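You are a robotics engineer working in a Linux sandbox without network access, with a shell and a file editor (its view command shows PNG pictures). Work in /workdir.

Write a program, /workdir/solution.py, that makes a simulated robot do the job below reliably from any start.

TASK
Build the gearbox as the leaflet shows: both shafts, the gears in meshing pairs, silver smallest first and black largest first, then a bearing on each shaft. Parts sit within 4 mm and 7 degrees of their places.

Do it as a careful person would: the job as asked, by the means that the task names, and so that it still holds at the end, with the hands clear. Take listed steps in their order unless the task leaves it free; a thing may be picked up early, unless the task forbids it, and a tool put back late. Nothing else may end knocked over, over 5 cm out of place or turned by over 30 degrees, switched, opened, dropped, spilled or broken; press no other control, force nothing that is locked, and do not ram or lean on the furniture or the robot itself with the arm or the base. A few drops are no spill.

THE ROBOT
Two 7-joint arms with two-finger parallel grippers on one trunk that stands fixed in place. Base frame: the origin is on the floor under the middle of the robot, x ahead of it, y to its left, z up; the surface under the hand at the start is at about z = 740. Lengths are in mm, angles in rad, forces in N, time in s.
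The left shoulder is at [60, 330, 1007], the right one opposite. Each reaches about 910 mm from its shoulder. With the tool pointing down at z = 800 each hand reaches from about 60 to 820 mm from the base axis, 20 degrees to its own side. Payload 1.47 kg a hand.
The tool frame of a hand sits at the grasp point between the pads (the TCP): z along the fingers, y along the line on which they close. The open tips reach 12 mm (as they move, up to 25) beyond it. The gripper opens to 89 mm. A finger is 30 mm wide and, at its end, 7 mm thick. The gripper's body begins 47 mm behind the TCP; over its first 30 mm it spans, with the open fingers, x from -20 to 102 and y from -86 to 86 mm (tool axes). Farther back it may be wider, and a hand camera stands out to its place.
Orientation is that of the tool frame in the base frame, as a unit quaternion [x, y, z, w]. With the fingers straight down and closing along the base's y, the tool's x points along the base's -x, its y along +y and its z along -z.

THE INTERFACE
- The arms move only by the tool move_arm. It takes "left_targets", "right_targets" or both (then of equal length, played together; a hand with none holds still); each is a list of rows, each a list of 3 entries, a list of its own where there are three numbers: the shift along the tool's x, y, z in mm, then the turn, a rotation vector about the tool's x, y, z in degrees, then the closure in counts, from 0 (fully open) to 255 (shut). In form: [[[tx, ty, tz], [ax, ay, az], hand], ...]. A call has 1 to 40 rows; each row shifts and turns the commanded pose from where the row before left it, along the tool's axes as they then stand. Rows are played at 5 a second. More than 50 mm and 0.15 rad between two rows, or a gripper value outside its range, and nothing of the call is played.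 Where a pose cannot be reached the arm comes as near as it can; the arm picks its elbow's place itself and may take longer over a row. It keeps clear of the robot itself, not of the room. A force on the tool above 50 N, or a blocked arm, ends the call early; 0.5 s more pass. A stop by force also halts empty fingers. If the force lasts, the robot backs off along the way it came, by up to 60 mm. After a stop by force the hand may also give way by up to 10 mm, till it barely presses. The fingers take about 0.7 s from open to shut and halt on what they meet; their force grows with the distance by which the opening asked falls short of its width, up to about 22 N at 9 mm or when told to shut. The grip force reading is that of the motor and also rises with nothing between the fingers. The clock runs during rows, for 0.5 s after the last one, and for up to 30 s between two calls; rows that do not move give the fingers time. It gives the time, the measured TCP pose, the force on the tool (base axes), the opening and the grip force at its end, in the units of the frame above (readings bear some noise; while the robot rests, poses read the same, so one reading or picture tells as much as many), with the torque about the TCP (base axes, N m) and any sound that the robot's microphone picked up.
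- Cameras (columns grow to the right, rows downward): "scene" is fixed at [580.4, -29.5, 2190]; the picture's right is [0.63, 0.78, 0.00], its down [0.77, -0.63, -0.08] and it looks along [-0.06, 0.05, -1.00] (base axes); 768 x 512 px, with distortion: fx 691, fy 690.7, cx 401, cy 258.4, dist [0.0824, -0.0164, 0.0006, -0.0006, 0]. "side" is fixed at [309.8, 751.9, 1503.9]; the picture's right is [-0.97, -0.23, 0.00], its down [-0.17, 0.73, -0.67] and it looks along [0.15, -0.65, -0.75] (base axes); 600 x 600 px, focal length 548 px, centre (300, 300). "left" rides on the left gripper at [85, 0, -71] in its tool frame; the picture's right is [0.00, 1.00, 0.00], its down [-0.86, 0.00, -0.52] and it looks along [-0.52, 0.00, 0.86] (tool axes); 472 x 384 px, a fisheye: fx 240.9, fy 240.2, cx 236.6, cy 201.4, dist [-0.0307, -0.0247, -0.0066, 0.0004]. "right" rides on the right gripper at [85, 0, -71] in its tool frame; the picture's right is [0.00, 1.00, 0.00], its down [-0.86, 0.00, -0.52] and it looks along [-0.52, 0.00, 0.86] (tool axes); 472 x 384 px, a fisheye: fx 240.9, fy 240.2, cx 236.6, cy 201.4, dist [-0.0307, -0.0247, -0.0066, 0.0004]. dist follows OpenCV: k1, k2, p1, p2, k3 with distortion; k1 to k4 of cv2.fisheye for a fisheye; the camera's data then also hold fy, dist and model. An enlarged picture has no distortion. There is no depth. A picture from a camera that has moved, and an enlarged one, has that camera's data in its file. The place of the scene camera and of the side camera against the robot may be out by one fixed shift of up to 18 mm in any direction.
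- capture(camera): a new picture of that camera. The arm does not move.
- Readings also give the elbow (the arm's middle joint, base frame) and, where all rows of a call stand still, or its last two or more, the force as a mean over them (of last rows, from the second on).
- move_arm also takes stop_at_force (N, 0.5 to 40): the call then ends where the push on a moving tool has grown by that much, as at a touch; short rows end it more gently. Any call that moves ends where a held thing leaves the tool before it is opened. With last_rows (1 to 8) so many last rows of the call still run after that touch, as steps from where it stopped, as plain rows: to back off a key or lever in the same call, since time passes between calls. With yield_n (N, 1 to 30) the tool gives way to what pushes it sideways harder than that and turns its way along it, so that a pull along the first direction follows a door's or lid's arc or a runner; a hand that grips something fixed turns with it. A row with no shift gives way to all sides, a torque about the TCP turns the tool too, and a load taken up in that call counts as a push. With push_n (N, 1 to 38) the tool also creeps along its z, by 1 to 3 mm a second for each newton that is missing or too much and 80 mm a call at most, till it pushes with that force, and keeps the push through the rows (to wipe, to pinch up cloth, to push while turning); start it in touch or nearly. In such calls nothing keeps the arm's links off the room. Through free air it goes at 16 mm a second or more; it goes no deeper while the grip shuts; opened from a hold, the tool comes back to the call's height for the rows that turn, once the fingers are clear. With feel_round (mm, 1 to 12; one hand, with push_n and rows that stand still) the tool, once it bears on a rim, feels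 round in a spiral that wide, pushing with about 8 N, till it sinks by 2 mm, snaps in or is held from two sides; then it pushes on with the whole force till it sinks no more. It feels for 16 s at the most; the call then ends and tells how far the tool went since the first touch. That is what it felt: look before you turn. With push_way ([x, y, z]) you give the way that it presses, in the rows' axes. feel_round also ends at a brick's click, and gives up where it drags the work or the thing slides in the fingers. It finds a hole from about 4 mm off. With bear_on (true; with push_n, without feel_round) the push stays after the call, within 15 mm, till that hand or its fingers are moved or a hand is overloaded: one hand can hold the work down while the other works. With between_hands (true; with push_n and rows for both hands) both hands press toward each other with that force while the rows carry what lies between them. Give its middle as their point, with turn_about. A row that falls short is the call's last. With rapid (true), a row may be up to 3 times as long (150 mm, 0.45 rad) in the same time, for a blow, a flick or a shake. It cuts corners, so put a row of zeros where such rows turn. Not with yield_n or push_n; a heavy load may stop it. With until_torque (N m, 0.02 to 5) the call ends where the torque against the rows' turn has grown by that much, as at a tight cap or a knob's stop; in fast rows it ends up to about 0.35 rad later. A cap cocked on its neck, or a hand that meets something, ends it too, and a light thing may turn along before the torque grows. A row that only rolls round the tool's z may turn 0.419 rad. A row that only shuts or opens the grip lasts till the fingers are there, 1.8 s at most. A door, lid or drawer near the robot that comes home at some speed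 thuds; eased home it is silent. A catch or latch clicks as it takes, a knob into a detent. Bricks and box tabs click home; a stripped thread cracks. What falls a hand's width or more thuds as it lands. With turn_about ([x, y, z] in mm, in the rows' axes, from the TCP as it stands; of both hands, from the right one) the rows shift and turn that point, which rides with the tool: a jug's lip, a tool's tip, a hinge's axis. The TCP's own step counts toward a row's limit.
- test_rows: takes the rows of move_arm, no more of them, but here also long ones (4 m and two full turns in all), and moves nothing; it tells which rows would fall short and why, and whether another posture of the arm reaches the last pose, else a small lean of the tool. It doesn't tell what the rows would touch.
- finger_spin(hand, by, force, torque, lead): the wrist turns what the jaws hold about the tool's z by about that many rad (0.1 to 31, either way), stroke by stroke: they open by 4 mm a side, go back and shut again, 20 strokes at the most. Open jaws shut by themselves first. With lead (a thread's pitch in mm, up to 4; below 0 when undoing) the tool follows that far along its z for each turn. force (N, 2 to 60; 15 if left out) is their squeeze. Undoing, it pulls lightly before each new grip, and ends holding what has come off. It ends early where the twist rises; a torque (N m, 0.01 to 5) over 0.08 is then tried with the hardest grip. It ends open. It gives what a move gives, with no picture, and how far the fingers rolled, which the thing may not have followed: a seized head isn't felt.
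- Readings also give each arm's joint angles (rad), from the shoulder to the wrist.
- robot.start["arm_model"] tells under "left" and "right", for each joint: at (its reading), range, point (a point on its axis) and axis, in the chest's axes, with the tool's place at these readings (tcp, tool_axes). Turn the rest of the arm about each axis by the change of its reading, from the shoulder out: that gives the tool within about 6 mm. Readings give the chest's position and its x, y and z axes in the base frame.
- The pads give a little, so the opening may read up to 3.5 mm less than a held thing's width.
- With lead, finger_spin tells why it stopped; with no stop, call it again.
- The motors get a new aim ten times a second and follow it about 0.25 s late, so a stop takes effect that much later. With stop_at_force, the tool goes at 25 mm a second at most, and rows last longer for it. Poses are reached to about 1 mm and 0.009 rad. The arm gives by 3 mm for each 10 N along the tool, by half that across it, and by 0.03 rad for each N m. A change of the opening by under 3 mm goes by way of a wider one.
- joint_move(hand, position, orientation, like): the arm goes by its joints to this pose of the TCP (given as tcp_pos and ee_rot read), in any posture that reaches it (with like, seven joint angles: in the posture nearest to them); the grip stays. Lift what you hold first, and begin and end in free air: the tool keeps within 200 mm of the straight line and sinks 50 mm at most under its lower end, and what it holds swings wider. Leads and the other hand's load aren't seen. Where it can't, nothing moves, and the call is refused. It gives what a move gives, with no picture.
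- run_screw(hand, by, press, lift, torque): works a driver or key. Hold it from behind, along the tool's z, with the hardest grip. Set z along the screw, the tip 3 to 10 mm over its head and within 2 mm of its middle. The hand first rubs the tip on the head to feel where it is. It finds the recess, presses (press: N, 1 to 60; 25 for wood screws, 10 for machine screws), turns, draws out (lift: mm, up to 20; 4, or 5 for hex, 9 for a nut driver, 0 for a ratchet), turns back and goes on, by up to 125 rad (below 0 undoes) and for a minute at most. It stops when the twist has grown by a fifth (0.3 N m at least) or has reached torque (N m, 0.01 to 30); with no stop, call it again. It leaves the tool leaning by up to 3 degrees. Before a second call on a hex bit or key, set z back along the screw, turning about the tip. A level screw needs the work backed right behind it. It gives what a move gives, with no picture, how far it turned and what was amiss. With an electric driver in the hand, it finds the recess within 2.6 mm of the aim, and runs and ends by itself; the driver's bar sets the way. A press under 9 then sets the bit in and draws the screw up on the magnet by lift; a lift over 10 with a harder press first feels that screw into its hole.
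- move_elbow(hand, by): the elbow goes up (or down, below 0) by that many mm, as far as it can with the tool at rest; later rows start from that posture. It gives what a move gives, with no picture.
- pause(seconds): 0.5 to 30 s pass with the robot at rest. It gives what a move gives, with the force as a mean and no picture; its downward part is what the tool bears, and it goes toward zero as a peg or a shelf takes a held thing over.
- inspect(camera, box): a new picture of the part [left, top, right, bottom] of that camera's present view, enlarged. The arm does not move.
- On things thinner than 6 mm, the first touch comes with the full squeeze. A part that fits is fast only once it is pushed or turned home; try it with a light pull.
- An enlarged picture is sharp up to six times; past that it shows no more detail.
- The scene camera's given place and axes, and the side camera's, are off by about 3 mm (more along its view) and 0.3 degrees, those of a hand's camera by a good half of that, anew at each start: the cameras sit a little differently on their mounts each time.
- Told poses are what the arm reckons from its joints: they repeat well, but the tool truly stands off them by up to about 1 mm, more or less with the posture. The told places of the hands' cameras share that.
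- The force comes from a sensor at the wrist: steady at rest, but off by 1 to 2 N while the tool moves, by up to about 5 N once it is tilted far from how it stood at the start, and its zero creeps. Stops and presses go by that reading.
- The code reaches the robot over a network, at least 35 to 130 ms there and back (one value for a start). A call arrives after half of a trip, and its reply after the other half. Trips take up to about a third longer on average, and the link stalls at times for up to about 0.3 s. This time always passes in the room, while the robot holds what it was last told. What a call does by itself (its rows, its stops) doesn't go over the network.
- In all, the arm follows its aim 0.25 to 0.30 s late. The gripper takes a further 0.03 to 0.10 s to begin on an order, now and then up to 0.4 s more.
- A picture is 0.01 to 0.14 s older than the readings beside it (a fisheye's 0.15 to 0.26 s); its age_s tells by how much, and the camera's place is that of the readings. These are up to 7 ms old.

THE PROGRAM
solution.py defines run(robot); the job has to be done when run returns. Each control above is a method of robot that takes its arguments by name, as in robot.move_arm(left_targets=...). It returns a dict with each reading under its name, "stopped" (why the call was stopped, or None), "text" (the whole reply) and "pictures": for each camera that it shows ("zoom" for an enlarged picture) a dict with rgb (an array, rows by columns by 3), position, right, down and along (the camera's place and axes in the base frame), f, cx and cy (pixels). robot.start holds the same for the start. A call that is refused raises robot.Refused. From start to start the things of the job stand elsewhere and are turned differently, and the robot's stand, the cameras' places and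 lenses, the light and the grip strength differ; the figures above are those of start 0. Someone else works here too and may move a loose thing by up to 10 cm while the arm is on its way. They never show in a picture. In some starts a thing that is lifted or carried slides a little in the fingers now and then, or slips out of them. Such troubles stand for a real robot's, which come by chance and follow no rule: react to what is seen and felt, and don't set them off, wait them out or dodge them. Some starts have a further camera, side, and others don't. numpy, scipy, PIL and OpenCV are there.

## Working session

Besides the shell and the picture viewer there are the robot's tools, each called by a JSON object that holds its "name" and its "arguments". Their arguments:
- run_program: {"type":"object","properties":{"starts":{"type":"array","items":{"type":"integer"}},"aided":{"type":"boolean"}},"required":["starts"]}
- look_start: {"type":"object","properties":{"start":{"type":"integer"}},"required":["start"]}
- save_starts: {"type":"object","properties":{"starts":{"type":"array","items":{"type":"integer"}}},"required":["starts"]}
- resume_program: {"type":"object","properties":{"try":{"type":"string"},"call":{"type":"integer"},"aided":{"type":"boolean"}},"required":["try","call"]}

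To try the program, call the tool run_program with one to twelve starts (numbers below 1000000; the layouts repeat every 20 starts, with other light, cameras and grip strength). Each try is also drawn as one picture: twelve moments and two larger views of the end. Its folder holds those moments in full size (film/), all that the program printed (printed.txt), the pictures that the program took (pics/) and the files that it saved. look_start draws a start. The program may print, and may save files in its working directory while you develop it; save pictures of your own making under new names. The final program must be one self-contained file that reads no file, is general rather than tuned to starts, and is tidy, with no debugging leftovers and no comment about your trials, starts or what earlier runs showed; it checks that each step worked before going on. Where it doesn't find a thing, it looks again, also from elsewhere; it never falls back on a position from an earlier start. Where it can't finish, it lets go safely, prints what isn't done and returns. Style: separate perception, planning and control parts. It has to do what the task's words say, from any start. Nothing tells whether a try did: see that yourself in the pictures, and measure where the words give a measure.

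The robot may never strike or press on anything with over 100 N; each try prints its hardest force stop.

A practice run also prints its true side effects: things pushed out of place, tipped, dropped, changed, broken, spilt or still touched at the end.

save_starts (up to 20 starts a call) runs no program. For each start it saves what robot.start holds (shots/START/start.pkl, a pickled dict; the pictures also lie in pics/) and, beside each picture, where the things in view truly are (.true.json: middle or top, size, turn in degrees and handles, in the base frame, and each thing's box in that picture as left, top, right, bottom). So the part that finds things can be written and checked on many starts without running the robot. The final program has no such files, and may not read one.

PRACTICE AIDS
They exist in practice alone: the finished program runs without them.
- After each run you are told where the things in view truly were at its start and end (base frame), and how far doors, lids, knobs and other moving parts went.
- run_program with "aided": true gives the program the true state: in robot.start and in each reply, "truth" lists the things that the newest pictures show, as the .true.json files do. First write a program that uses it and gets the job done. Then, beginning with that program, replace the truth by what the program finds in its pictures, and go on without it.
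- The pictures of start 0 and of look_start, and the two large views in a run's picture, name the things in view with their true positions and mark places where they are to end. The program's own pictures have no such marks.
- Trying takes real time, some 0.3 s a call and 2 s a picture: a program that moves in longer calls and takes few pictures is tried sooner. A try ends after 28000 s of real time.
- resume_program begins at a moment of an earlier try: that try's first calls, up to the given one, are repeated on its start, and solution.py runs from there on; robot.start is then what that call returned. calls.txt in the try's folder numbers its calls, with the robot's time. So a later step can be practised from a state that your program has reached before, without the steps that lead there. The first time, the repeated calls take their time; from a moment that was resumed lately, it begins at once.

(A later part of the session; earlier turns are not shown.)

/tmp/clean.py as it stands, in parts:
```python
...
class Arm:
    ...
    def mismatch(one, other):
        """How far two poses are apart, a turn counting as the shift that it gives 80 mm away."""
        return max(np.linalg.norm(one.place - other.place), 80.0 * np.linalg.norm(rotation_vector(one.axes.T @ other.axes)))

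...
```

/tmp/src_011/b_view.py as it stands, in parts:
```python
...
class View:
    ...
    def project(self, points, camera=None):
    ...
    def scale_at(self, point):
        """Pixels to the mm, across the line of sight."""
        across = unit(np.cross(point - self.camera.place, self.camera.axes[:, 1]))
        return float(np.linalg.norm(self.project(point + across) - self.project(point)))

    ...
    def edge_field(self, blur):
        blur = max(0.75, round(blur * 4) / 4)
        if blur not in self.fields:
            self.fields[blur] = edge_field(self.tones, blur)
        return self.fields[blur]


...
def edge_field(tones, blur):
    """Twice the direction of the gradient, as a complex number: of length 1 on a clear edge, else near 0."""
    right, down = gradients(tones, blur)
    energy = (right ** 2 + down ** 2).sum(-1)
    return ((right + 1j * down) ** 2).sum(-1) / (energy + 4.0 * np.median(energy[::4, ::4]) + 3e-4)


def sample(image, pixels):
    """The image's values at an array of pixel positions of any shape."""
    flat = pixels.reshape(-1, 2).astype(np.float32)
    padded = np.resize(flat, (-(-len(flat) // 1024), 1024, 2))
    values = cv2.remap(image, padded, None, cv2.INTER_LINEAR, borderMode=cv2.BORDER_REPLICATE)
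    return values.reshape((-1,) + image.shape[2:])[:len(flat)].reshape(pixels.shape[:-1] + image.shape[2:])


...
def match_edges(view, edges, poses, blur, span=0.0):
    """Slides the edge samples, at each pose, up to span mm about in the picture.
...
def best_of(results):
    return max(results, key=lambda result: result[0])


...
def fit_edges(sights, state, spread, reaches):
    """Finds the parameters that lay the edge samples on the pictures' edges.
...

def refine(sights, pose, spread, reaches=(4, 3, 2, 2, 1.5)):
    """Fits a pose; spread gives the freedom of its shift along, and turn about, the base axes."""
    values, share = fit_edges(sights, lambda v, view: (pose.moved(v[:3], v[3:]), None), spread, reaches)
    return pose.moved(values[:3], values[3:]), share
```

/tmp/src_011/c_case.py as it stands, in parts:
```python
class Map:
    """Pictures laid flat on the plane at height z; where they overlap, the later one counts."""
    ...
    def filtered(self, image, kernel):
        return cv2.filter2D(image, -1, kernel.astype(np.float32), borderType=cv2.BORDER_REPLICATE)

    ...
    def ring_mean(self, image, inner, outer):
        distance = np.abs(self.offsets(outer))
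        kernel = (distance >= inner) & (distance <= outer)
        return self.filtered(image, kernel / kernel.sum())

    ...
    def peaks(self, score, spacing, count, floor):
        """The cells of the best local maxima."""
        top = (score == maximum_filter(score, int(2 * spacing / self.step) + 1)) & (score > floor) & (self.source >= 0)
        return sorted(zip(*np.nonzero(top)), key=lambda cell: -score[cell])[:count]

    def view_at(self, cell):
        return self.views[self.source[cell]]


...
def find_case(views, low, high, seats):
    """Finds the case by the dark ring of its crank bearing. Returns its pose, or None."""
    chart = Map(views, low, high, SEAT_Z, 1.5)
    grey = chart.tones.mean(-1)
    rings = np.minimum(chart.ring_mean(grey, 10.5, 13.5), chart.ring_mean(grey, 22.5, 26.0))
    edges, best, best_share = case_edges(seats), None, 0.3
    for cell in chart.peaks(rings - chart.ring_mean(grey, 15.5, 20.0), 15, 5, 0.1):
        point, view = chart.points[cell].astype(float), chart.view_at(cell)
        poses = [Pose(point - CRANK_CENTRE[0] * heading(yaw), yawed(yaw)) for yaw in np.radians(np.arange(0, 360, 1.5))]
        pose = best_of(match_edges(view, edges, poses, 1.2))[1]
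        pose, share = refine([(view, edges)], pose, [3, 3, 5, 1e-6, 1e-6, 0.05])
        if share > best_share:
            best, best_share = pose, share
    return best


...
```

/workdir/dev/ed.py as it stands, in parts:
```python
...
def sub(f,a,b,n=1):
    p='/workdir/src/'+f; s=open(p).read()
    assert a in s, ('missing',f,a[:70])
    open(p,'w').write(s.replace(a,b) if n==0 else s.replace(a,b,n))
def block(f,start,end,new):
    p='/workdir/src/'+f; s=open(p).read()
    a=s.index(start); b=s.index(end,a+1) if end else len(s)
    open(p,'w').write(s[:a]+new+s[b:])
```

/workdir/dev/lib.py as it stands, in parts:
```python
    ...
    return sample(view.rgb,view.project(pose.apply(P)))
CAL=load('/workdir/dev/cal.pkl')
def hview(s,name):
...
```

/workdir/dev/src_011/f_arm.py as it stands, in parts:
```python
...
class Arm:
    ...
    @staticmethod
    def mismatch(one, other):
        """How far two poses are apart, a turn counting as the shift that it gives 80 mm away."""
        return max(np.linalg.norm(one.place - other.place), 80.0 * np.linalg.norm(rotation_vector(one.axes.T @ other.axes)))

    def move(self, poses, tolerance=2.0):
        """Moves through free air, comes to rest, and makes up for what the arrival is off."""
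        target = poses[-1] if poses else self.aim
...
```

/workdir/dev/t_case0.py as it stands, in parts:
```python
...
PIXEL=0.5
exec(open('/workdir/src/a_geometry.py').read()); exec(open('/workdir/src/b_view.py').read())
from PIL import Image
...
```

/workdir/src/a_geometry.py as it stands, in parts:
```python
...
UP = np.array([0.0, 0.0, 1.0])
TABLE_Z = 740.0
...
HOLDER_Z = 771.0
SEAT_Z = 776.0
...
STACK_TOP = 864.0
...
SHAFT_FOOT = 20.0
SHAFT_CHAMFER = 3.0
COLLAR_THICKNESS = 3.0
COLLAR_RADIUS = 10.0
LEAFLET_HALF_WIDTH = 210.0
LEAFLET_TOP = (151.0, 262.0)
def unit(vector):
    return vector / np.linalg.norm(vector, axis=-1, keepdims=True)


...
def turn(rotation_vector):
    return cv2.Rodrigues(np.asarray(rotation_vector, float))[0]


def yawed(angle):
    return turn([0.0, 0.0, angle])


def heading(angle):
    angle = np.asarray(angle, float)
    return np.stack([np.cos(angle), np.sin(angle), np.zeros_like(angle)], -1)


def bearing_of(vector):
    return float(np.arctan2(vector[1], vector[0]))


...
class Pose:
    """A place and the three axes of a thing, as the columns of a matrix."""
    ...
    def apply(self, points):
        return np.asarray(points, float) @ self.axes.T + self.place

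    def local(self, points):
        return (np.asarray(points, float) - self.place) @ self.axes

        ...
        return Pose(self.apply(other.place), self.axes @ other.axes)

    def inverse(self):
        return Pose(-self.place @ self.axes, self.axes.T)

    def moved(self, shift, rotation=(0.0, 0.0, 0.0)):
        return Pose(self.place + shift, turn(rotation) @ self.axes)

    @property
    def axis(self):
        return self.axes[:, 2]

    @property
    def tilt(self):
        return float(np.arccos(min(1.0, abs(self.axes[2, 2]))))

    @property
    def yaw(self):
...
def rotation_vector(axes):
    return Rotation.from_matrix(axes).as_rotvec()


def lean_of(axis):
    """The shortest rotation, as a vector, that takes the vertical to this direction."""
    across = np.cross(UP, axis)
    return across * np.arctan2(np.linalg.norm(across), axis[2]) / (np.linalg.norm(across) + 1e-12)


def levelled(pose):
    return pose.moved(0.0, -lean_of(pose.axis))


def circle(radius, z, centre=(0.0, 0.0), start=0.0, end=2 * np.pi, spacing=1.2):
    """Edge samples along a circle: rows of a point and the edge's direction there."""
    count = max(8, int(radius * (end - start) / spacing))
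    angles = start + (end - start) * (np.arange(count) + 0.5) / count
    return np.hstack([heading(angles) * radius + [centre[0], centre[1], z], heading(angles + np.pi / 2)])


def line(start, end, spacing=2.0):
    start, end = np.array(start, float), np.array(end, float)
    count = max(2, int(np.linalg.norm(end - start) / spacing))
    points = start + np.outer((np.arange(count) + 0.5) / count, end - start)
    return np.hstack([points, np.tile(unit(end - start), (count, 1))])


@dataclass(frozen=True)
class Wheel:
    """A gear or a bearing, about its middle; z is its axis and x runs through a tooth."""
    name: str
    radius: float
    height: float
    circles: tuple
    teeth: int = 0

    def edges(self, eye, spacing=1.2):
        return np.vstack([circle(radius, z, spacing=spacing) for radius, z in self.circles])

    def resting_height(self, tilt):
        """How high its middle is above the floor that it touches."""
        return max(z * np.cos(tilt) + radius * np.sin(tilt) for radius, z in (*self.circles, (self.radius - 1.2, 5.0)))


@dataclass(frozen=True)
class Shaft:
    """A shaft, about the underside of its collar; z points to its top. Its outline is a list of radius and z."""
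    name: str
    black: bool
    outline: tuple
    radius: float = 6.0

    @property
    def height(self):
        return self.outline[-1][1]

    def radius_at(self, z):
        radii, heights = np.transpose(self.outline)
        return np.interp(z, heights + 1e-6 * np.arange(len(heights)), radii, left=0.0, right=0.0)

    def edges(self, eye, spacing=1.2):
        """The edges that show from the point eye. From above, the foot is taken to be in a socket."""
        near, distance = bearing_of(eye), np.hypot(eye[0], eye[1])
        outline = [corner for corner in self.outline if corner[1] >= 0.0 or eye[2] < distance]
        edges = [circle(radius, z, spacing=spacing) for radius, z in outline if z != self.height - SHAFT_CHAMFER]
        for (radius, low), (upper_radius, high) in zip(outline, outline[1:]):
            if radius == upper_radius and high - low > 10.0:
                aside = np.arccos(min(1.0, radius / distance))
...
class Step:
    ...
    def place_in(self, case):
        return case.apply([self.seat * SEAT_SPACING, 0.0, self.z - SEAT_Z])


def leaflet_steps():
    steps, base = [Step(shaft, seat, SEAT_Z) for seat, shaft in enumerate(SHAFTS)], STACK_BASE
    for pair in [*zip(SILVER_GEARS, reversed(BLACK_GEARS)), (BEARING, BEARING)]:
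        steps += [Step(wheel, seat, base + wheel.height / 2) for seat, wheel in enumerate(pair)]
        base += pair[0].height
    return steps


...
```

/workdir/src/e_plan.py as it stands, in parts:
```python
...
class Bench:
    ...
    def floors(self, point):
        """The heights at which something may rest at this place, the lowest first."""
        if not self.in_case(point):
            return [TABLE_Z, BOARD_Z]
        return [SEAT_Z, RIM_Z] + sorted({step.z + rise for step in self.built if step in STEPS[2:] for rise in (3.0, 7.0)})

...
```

```bash
cd /workdir; rm -rf dev/src_012; cp -r src dev/src_012; cat > /tmp/e.py <<'E'
import sys; sys.path.insert(0,'/workdir/dev')
from ed import *
f='a_geometry.py'
sub(f,'''    @property
    def axis(self):''','''    def swung(self, pivot, rotation):
        return Pose(pivot + turn(rotation) @ (self.place - pivot), turn(rotation) @ self.axes)

    @property
    def axis(self):''')
sub(f,'''def lean_of(axis):''','''def mismatch(one, other):
    """How far two poses are apart, a turn counting as the shift that it gives 80 mm away."""
    return max(np.linalg.norm(one.place - other.place), 80.0 * np.linalg.norm(rotation_vector(one.axes.T @ other.axes)))


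def lean_of(axis):''')
block(f,'def levelled(pose):','def circle(','''def rotation_between(start, end):
    across = np.cross(start, end)
    return across * np.arctan2(np.linalg.norm(across), start @ end) / (np.linalg.norm(across) + 1e-12)


def grid(xs, ys, z, spacing):
    """Points that fill a level rectangle and its mirror image in y."""
    axes = [np.linspace(low, high, int(np.ceil((high - low) / spacing)) + 1) for low, high in (xs, ys)]
    points = np.array([(x, y, z) for x in axes[0] for y in axes[1]])
    return np.vstack([points, points[points[:, 1] != 0.0] * [1.0, -1.0, 1.0]])


''')
block(f,'def lean_of(axis):','def rotation_between','')
sub(f,'''def rotation_between(start, end):
''','''def rotation_between(start, end):
    """The shortest rotation, as a vector, that takes one direction to another."""
''')
block(f,'''@dataclass(frozen=True)
class Wheel:''','''@dataclass(frozen=True)
class Step:''','''@dataclass(frozen=True)
class Part:
    """A round part with its axis along z, gripped at radius. Its outline lists radius and z from bottom to top."""
    name: str
    black: bool
    radius: float
    outline: tuple

    @property
    def top(self):
        return self.outline[-1][1]

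    @property
    def ends(self):
        return np.outer([self.outline[0][1], self.top], UP)

    @property
    def middle(self):
        return self.ends.mean(0)

    @property
    def width(self):
        return 2 * max(radius for radius, _ in self.outline)

    @property
    def extent(self):
        return max(self.radius, self.top - self.middle[2])

    def depth(self, axis):
        """How far below its origin it reaches when its axis points this way."""
        return max(radius * np.hypot(axis[0], axis[1]) - z * axis[2] for radius, z in self.outline)


@dataclass(frozen=True)
class Wheel(Part):
    """A gear or a bearing, about its middle; x runs through a tooth. The circles are the edges of its face."""
    circles: tuple
    teeth: int = 0
    most_slide = 9.0

    def edges(self, eye, spacing=1.2):
        return np.vstack([circle(radius, z, spacing=spacing) for radius, z in self.circles])

    def resting_axis(self, axis):
        return UP


@dataclass(frozen=True)
class Shaft(Part):
    """A shaft, about the underside of its collar; z points to its top."""
    most_slide = 48.0

    def radius_at(self, z):
        radii, heights = np.transpose(self.outline)
        return np.interp(z, heights + 1e-6 * np.arange(len(heights)), radii, left=0.0, right=0.0)

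    def edges(self, eye, spacing=1.2):
        """The edges that show from the point eye. From above, the foot is taken to be in a socket."""
        near, distance = bearing_of(eye), np.hypot(eye[0], eye[1])
        outline = [corner for corner in self.outline if corner[1] >= 0.0 or eye[2] < distance]
        edges = [circle(radius, z, spacing=spacing) for radius, z in outline if z != self.top - SHAFT_CHAMFER]
        for (radius, low), (upper_radius, high) in zip(outline, outline[1:]):
            if radius == upper_radius and high - low > 10.0:
                aside = np.arccos(min(1.0, radius / distance))
                for outward in radius * heading([near - aside, near + aside]):
                    edges.append(line(outward + low * UP, outward + high * UP, 3.0 * spacing))
        edges = np.vstack(edges)
        rays = edges[:, None, :3] + unit(eye - edges[:, None, :3]) * np.arange(1.0, 80.0, 1.5)[:, None]
        return edges[np.all(np.hypot(rays[..., 0], rays[..., 1]) > self.radius_at(rays[..., 2]) - 0.1, axis=1)]

    def resting_axis(self, axis):
        """The nearer one of the ways in which it rests: upright in a socket, or lying on its collar and its top."""
        return UP if axis[2] > 0.7 else unit(unit(axis * [1.0, 1.0, 0.0]) - 0.047 * UP)


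def gear(name, black, teeth, bore, hub):
    """A gear of module 2, whose pitch radius in mm equals its number of teeth."""
    root, crest = teeth - 2.5, teeth + 0.8
    circles = [(bore, 6.0), (bore + 1.0, 7.0), (hub, 7.0)]
    circles += [(root - 0.1, 5.0)] * (root > hub + 1.0) + [(root - 2.5, 5.0)] * (root > hub + 5.0)
    return Wheel(name, black, teeth + 2.0, ((hub, -7.0), (crest, -5.0), (crest, 5.0), (hub, 7.0)), tuple(circles), teeth)


SIZES = ("smallest", "small", "large", "largest")
SILVER_GEARS = [gear(f"{size} silver gear", False, teeth, 6.2, 10.15) for size, teeth in zip(SIZES, (13, 16, 19, 22))]
BLACK_GEARS = [gear(f"{size} black gear", True, teeth, 7.67, 11.7) for size, teeth in zip(SIZES, (18, 21, 24, 27))]
BEARING = Wheel("ball bearing", False, 16.0, ((15.7, -5.0), (15.7, 5.0)),
                ((6.2, 4.2), (6.93, 5.0), (8.58, 5.0), (13.3, 5.0), (15.62, 5.0)))
FOOT = ((4.8, -SHAFT_FOOT), (6.0, 1.5 - SHAFT_FOOT), (6.0, 0.0), (COLLAR_RADIUS, 0.0), (COLLAR_RADIUS, COLLAR_THICKNESS))
SHAFTS = [Shaft("main shaft", False, 6.0, (*FOOT, (6.0, 3.0), (6.0, 85.0), (4.2, 88.0))),
          Shaft("lay shaft", True, 6.0, (*FOOT, (7.5, 3.0), (7.5, 57.5), (6.0, 59.0), (6.0, 75.0), (4.2, 78.0)))]


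''')
sub(f,'''base + wheel.height / 2) for''','''base + wheel.top) for''')
sub(f,'''base += pair[0].height''','''base += 2 * pair[0].top''')

f='b_view.py'
block(f,'def refine(',None,'''def refine(sights, pose, spread, reaches=(4, 3, 2, 2, 1.5), frame=np.eye(3)):
    """Fits a pose; spread gives the freedom of its shift along, and its turn about, the frame's axes."""
    def state(values, view):
        return pose.moved(frame @ values[:3], frame @ values[3:]), None

    values, share = fit_edges(sights, state, np.maximum(spread, 1e-6), reaches)
    return state(values, None)[0], share
''')
sub('c_case.py','[3, 3, 5, 1e-6, 1e-6, 0.05]','[3.0, 3.0, 5.0, 0.0, 0.0, 0.05]')
E
python3 /tmp/e.py
cat > src/d_parts.py <<'E'


@dataclass(eq=False)
class Sighting:
    """A part where it was seen. Its kind is None if that isn't known; score runs from 0 to 1."""
    kind: object
    pose: Pose
    score: float
    close_up: bool = False

    @property
    def middle(self):
        return self.pose.apply(self.kind.middle) if self.kind else self.pose.place


def sights_of(view, kind, pose):
    return [(view, kind.edges(pose.local(view.camera.place)))]


def facing(view, pose):
    """The pose of a round part, rolled so that its x is on the camera's side."""
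    return Pose(pose.place, pose.axes @ yawed(bearing_of(pose.local(view.camera.place))))


def tooth_pattern(view, wheel, pose):
    """How clearly the gear's number of teeth shows (0 to 1), and the pose turned so that x meets a tooth.

    The flat crest of each tooth has the colour of the gear's face, whatever lies behind it.
    """
    angles = np.linspace(0.0, 2 * np.pi, 16 * wheel.teeth, endpoint=False)

    def ring(radius, z):
        return sample(view.tones, view.project(pose.apply(radius * heading(angles) + z * UP)))

    root, hub = wheel.teeth - 2.5, wheel.outline[0][0]
    face = ring(root - 1.2, 5.0) if root > hub + 3.0 else ring(hub - 1.5, 7.0)
    unlike = np.mean([np.abs(ring(root + out, 5.0) - face).mean(-1) for out in (0.8, 1.4, 2.0)], axis=0)
    likeness = np.exp(-unlike / (np.median(unlike) + 0.02))
    wave = np.mean((likeness - likeness.mean()) * np.exp(1j * wheel.teeth * angles)) / (likeness.std() + 0.02)
    return min(1.0, 1.6 * abs(wave)), Pose(pose.place, pose.axes @ yawed(np.angle(wave) / wheel.teeth))


def seal_redness(view, pose):
    """How clearly a bearing's red seal shows against its steel races, from 0 to 1."""
    def redness(radius):
        tones = sample(view.tones, view.project(pose.apply(circle(radius, 5.0)[:, :3])))
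        return tones[:, 0] - tones[:, 1:].mean(-1)

    return float(np.clip(np.percentile(redness(11.0), 25) - np.median(redness(14.6)), 0.0, 0.25) / 0.25)


def shade_match(view, kind, points, divide):
    """1 if the grey level at the points is on the part's side of the divide between black and silver, else less."""
    excess = np.median(sample(view.rgb, view.project(points)).mean(-1)) - divide
    return 1.0 - 0.45 * np.clip((excess if kind.black else -excess) / 30.0, 0.0, 1.0)


def judge(view, kind, pose):
    score = max(0.0, match_edges(*sights_of(view, kind, pose)[0], [pose], 0.2)[0][0])
    if isinstance(kind, Shaft):
        score *= score * shade_match(view, kind, pose.apply(np.outer(np.arange(10.0, 70.0, 3.0), UP)), 90.0)
    elif kind is BEARING:
        score *= seal_redness(view, pose)
    else:
        clarity, pose = tooth_pattern(view, kind, pose)
        hub_face = pose.apply(circle(kind.outline[0][0] - 1.5, kind.top)[:, :3])
        score = np.sqrt(score * clarity) * shade_match(view, kind, hub_face, 110.0)
    return Sighting(kind, pose, float(score))


def match_part(view, kind, poses, blur, span):
    """Scores and shifted poses, the best first."""
    poses = [facing(view, pose) for pose in poses]
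    edges = kind.edges(poses[0].local(view.camera.place), max(2.0, 2.5 * blur))
    return sorted(match_edges(view, edges, poses, blur, span), key=lambda match: -match[0])


def recognise(view, guesses, span, freedom=(3.0, 3.0, 4.0, 0.15, 0.15, 0.15), frame=np.eye(3), tries=6):
    """The best fitting one of the guesses, which map kinds to poses that may be span mm off."""
    rough = [(score * 0.85 ** rank, kind, pose) for kind, poses in guesses.items()
             for rank, (score, pose) in enumerate(match_part(view, kind, poses, 0.45, span)[:tries])]
    sightings = []
    for _, kind, pose in sorted(rough, key=lambda match: -match[0])[:tries]:
        reaches = np.linspace(max(1.5, view.scale_at(pose.place)), 1.5, 5)
        sightings.append(judge(view, kind, refine(sights_of(view, kind, pose), pose, freedom, reaches, frame)[0]))
    return surest(sightings)


def surest(sightings):
    return max(sightings, key=lambda sighting: sighting.score)


def leans(tilt, count):
    return [tilt * heading(way) for way in np.linspace(0.0, 2 * np.pi, count, endpoint=False)]


def see_again(view, sighting, span):
    """A closer fit of a part that is thought to lie within span mm of where it was seen."""
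    kind, pose = sighting.kind, sighting.pose
    swings = [pose.swung(sighting.middle, pose.axes @ lean) for lean in leans(min(0.18, 3.0 / kind.extent), 6)]
    return recognise(view, {kind: [pose] + swings}, span, tries=4)


def resting_poses(view, point, kind, floors):
    """The ways in which a part may rest on one of the floors, if its bore or collar is seen at point."""
    if isinstance(kind, Shaft):
        return [Pose(view.slide(point, HOLDER_Z + COLLAR_THICKNESS) - COLLAR_THICKNESS * UP)]
    rests = [(floor + kind.top, np.eye(3)) for floor in floors]
    rests += [(floors[0] + kind.top + 5.0, turn(lean)) for lean in leans(0.3, 8) + leans(0.55, 12)]
    return [Pose(view.slide(point, z + kind.top * axes[2, 2]) - kind.top * axes[:, 2], axes) for z, axes in rests]


def identify(view, point, kinds, floors, span):
    """Which of the kinds lies within span mm of the line of sight through point, and how."""
    first = recognise(view, {kind: resting_poses(view, point, kind, floors) for kind in kinds}, span)
    return surest([first, see_again(view, first, 1.5)])


def home_in(view, kind, pose):
    """Fits a part from a rough pose, by ever smaller steps of its attitude and its distance."""
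    for step in (4.0, 4.0, 2.0, 1.0):
        middle = pose.apply(kind.middle)
        swings = [pose.axes @ [x / kind.extent, y / max(kind.radius, 13.0), 0.0]
                  for x in (0.0, -step, step) for y in (0.0, -step, step)]
        poses = [pose.swung(middle, swing).moved(way * unit(middle - view.camera.place))
                 for swing in swings for way in (0.0, -2.0 * step, 2.0 * step)]
        pose = match_part(view, kind, poses, 0.3 + 0.15 * step, step)[0][1]
    return recognise(view, {kind: [pose]}, 1.0)


def hunt(view, kind, points, span):
    """A thorough search for a part that may have fallen in any attitude, its middle within span of one of the points."""
    tilts = (1.6, 1.1, 0.6) if isinstance(kind, Shaft) else (0.0, 0.3, 0.6, 0.9, 1.2, 1.5)
    attitudes = [turn(lean) for tilt in tilts for lean in leans(tilt, 1 + int(1.2 * kind.extent * np.sin(tilt)))]
    rough = []
    for point in points:
        poses = [Pose(point - axes @ kind.middle, axes) for axes in attitudes]
        rough += match_part(view, kind, poses, 1.1, span)[:3]
    return [home_in(view, kind, pose) for _, pose in sorted(rough, key=lambda match: -match[0])[:10]]


def settled(view, sighting, floors):
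    """The sighting made exact by what holds for a thing at rest: it lies flat or it leans, on a floor."""
    kind, pose = sighting.kind, sighting.pose
    sights, turning, rest = sights_of(view, kind, pose), [0.05, 0.05, 0.05], kind.resting_axis(pose.axis)
    if np.linalg.norm(rest - pose.axis) < (min(0.2, 3.0 / kind.radius) if rest is UP else 0.07):
        pose, turning = pose.swung(sighting.middle, rotation_between(pose.axis, rest)), [0.0, 0.0, 0.05]
        pose = refine(sights, pose, [2.0, 2.0, 4.0] + turning, (2, 1.5, 1.5))[0]
    heights = np.array(floors) + kind.depth(pose.axis)
    if isinstance(kind, Shaft) and rest is UP:
        heights = np.array([HOLDER_Z, SEAT_Z])
    z = heights[np.argmin(np.abs(heights - pose.place[2]))]
    if abs(z - pose.place[2]) < 3.5:
        pose = refine(sights, Pose(view.slide(pose.place, z), pose.axes), [2.0, 2.0, 0.0] + turning, (2, 1.5))[0]
    if getattr(kind, "teeth", 0):
        pose = tooth_pattern(view, kind, pose)[1]
    return replace(sighting, pose=pose)


def tooth_phase(view, sighting):
    """A gear's pose with x exactly on a tooth, from the outlines of the teeth's crests in a close-up."""
    teeth, crests = sighting.kind.teeth, []
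    for tooth in np.linspace(0.0, 2 * np.pi, teeth, endpoint=False):
        for side in (-1, 1):
            ends = np.array([[teeth - 2.1, 0.58 * side, 5.0], [teeth + 0.1, 0.38 * side, 5.0]]) @ yawed(tooth).T
            crests.append(line(*ends, 0.5))
    poses = [sighting.pose * Pose(np.zeros(3), yawed(phase / teeth)) for phase in np.radians(np.arange(0, 360, 10))]
    return best_of(match_edges(view, np.vstack(crests), poses, 0.15))[1]


def see_held(view, tool, kind, held):
    """The part between the fingers, which may have slid down or swung from the pose held in the tool."""
    expected, pads = tool * held, tool.apply([0.0, 0.0, 14.0])

    def search(swings, freedom):
        poses = [expected.moved(-slide * UP).swung(pads, swing * tool.axes[:, 1])
                 for swing in swings for slide in np.arange(-3.0, kind.most_slide, 3.0)]
        return recognise(view, {kind: poses}, 3.0, [2.0, 1.5, 3.0, 0.0, freedom, 0.0], tool.axes)

    straight = search([0.0], 0.0)
    swung = search(np.outer([0.04, 0.08, 0.14, 0.22, 0.32, 0.45], [-1.0, 1.0]).ravel(), 0.05)
    if swung.score > 1.25 * straight.score + 0.05:
        return swung
    ray, offset = unit(straight.pose.place - view.camera.place), straight.pose.place - expected.place
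    trust = ray / np.array([0.5, 0.5, kind.most_slide / 3.0]) ** 2
    along = -(trust @ offset) / (trust @ ray + (1.0 if isinstance(kind, Shaft) else 0.16))
    return replace(straight, pose=straight.pose.moved(along * ray))


def see_fitted(view, step, case):
    """The step's part on its seat's axis, at whatever height it has stopped."""
    rises = np.arange(0.0, 22.0 if isinstance(step.kind, Shaft) else STACK_TOP + 10.0 - step.z, 2.5)
    poses = [Pose(step.place_in(case) + rise * UP) for rise in rises]
    return recognise(view, {step.kind: poses}, 1.0, [0.5, 0.5, 3.0, 0.02, 0.02, 0.0])


def clutter(chart):
    """How densely edges of several directions lie about each cell of a map."""
    field = edge_field(chart.tones, 0.7 / chart.step)
    clear = field / (np.abs(field) + 1e-6) * chart.rough()
    straight = np.hypot(chart.ring_mean(clear.real.copy(), 0, 13), chart.ring_mean(clear.imag.copy(), 0, 13))
    return chart.ring_mean(np.abs(clear), 0, 13) - straight


def find_spots(chart, count):
    """Small lone things on a map: for each its point, its view, how well it is ringed as a bore is, and its score."""
    field, offsets = edge_field(chart.tones, 0.7 / chart.step), chart.offsets(15.0)
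    radii = np.abs(offsets) + 1e-6
    kernel = (offsets / radii) ** 2 / radii * ((radii > 4.5) & (radii < 14.5))
    kernel /= np.abs(kernel).sum()
    ringed = chart.filtered(field.real.copy(), kernel.real) + chart.filtered(field.imag.copy(), kernel.imag)
    busy = clutter(chart)
    score = np.maximum(ringed, 0.0) + busy - 1.5 * chart.ring_mean(busy, 40, 50)
    return [(chart.points[cell].astype(float), chart.view_at(cell), float(ringed[cell]), float(score[cell]))
            for cell in chart.peaks(score, 14.0, count, 0.3)]


def find_changes(before, now, count):
    """Where something has turned up between two maps from the same camera: the points and their scores."""
    change = cv2.GaussianBlur(now.tones - before.tones, (0, 0), 1.5 / now.step)
    for source in np.unique(now.source):
        change[now.source == source] -= np.median(change[now.source == source], axis=0)
    changed = np.clip(np.linalg.norm(change, axis=-1) / 0.2 - 0.5, 0.0, 1.0)
    score = now.ring_mean(changed * now.ring_mean(now.rough(), 0, 3), 0, 14)
    return [(now.points[cell].astype(float), float(score[cell])) for cell in now.peaks(score, 35.0, count, 0.08)]


def find_leaflet(view, low, high):
    """The middle of the standing leaflet's foot, with x the way that it leans; None if it isn't seen."""
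    chart = Map([view], low, high, TABLE_Z, 3.0)
    field, offsets, feet = edge_field(chart.tones, 1.0), chart.offsets(LEAFLET_HALF_WIDTH + 60.0), []
    for yaw in np.radians(np.arange(-80, 81, 1.5)):
        turned = offsets * np.exp(1j * yaw)
        foot = (np.abs(turned.imag) < 3.0) * np.sign(LEAFLET_HALF_WIDTH - np.abs(turned.real))
        score = chart.filtered(-(field * np.exp(2j * yaw)).real.astype(np.float32), foot / np.abs(foot).sum())
        feet += [(score[cell], Pose(chart.points[cell].astype(float), yawed(yaw))) for cell in chart.peaks(score, 30, 2, 0.15)]
    corners = [(x, side * LEAFLET_HALF_WIDTH, z) for x, z, side in
               ((0.0, 0.0, -1), (0.0, 0.0, 1), (*LEAFLET_TOP, 1), (*LEAFLET_TOP, -1))]
    outline = np.vstack([line(corners[index - 1], corners[index], 8.0) for index in range(4)])
    matches = []
    for _, foot in sorted(feet, key=lambda found: -found[0])[:30]:
        matches += match_edges(view, outline, [foot.moved(y * foot.axes[:, 1]) for y in (0, -50, 50)], 2.5, 25.0)
    if not matches or best_of(matches)[0] < 0.3:
        return None
    pose = best_of(matches)[1]
    return Pose(view.slide(pose.place, TABLE_Z), pose.axes)


def open_ground(view, centre, radius, floor, part=None):
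    """A function that tells how much of the ground under some points shows edges other than the part's.

    What lies beyond a long straight edge, as seen from the part, may be a ledge and counts as well.
    """
    chart = Map([view], centre - radius, centre + radius, floor, 0.7)
    rough = np.where(chart.source >= 0, chart.rough(), 0.3).astype(np.float32)

    def cells(points):
        return ((points[..., :2] - chart.points[0, 0, :2]) / chart.step)[..., ::-1]

    if part:
        rims = np.vstack([circle(radius + 2.5, z)[:, :3] for radius, z in part.kind.outline])
        outline = np.array([view.slide(point, floor) for point in part.pose.apply(rims)])
        cv2.fillConvexPoly(rough, cv2.convexHull(np.rint(cells(outline)).astype(np.int32)), 0.0)
        lines = cv2.HoughLines((rough > 0.6).astype(np.uint8), 1.0, np.pi / 180, int(55.0 / chart.step))
        for distance, angle in [] if lines is None else lines[:4, 0]:
            normal = heading(angle)[:2]
            beyond = (cells(chart.points) @ normal - distance) * np.sign(distance - cells(part.middle) @ normal) > 0.0
            rough[beyond] = np.maximum(rough[beyond], 0.6)
    rough = cv2.GaussianBlur(rough, (0, 0), 2.0)
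    return lambda points: float(sample(rough, cells(points)).mean())
E
```

```text
(no output)
```

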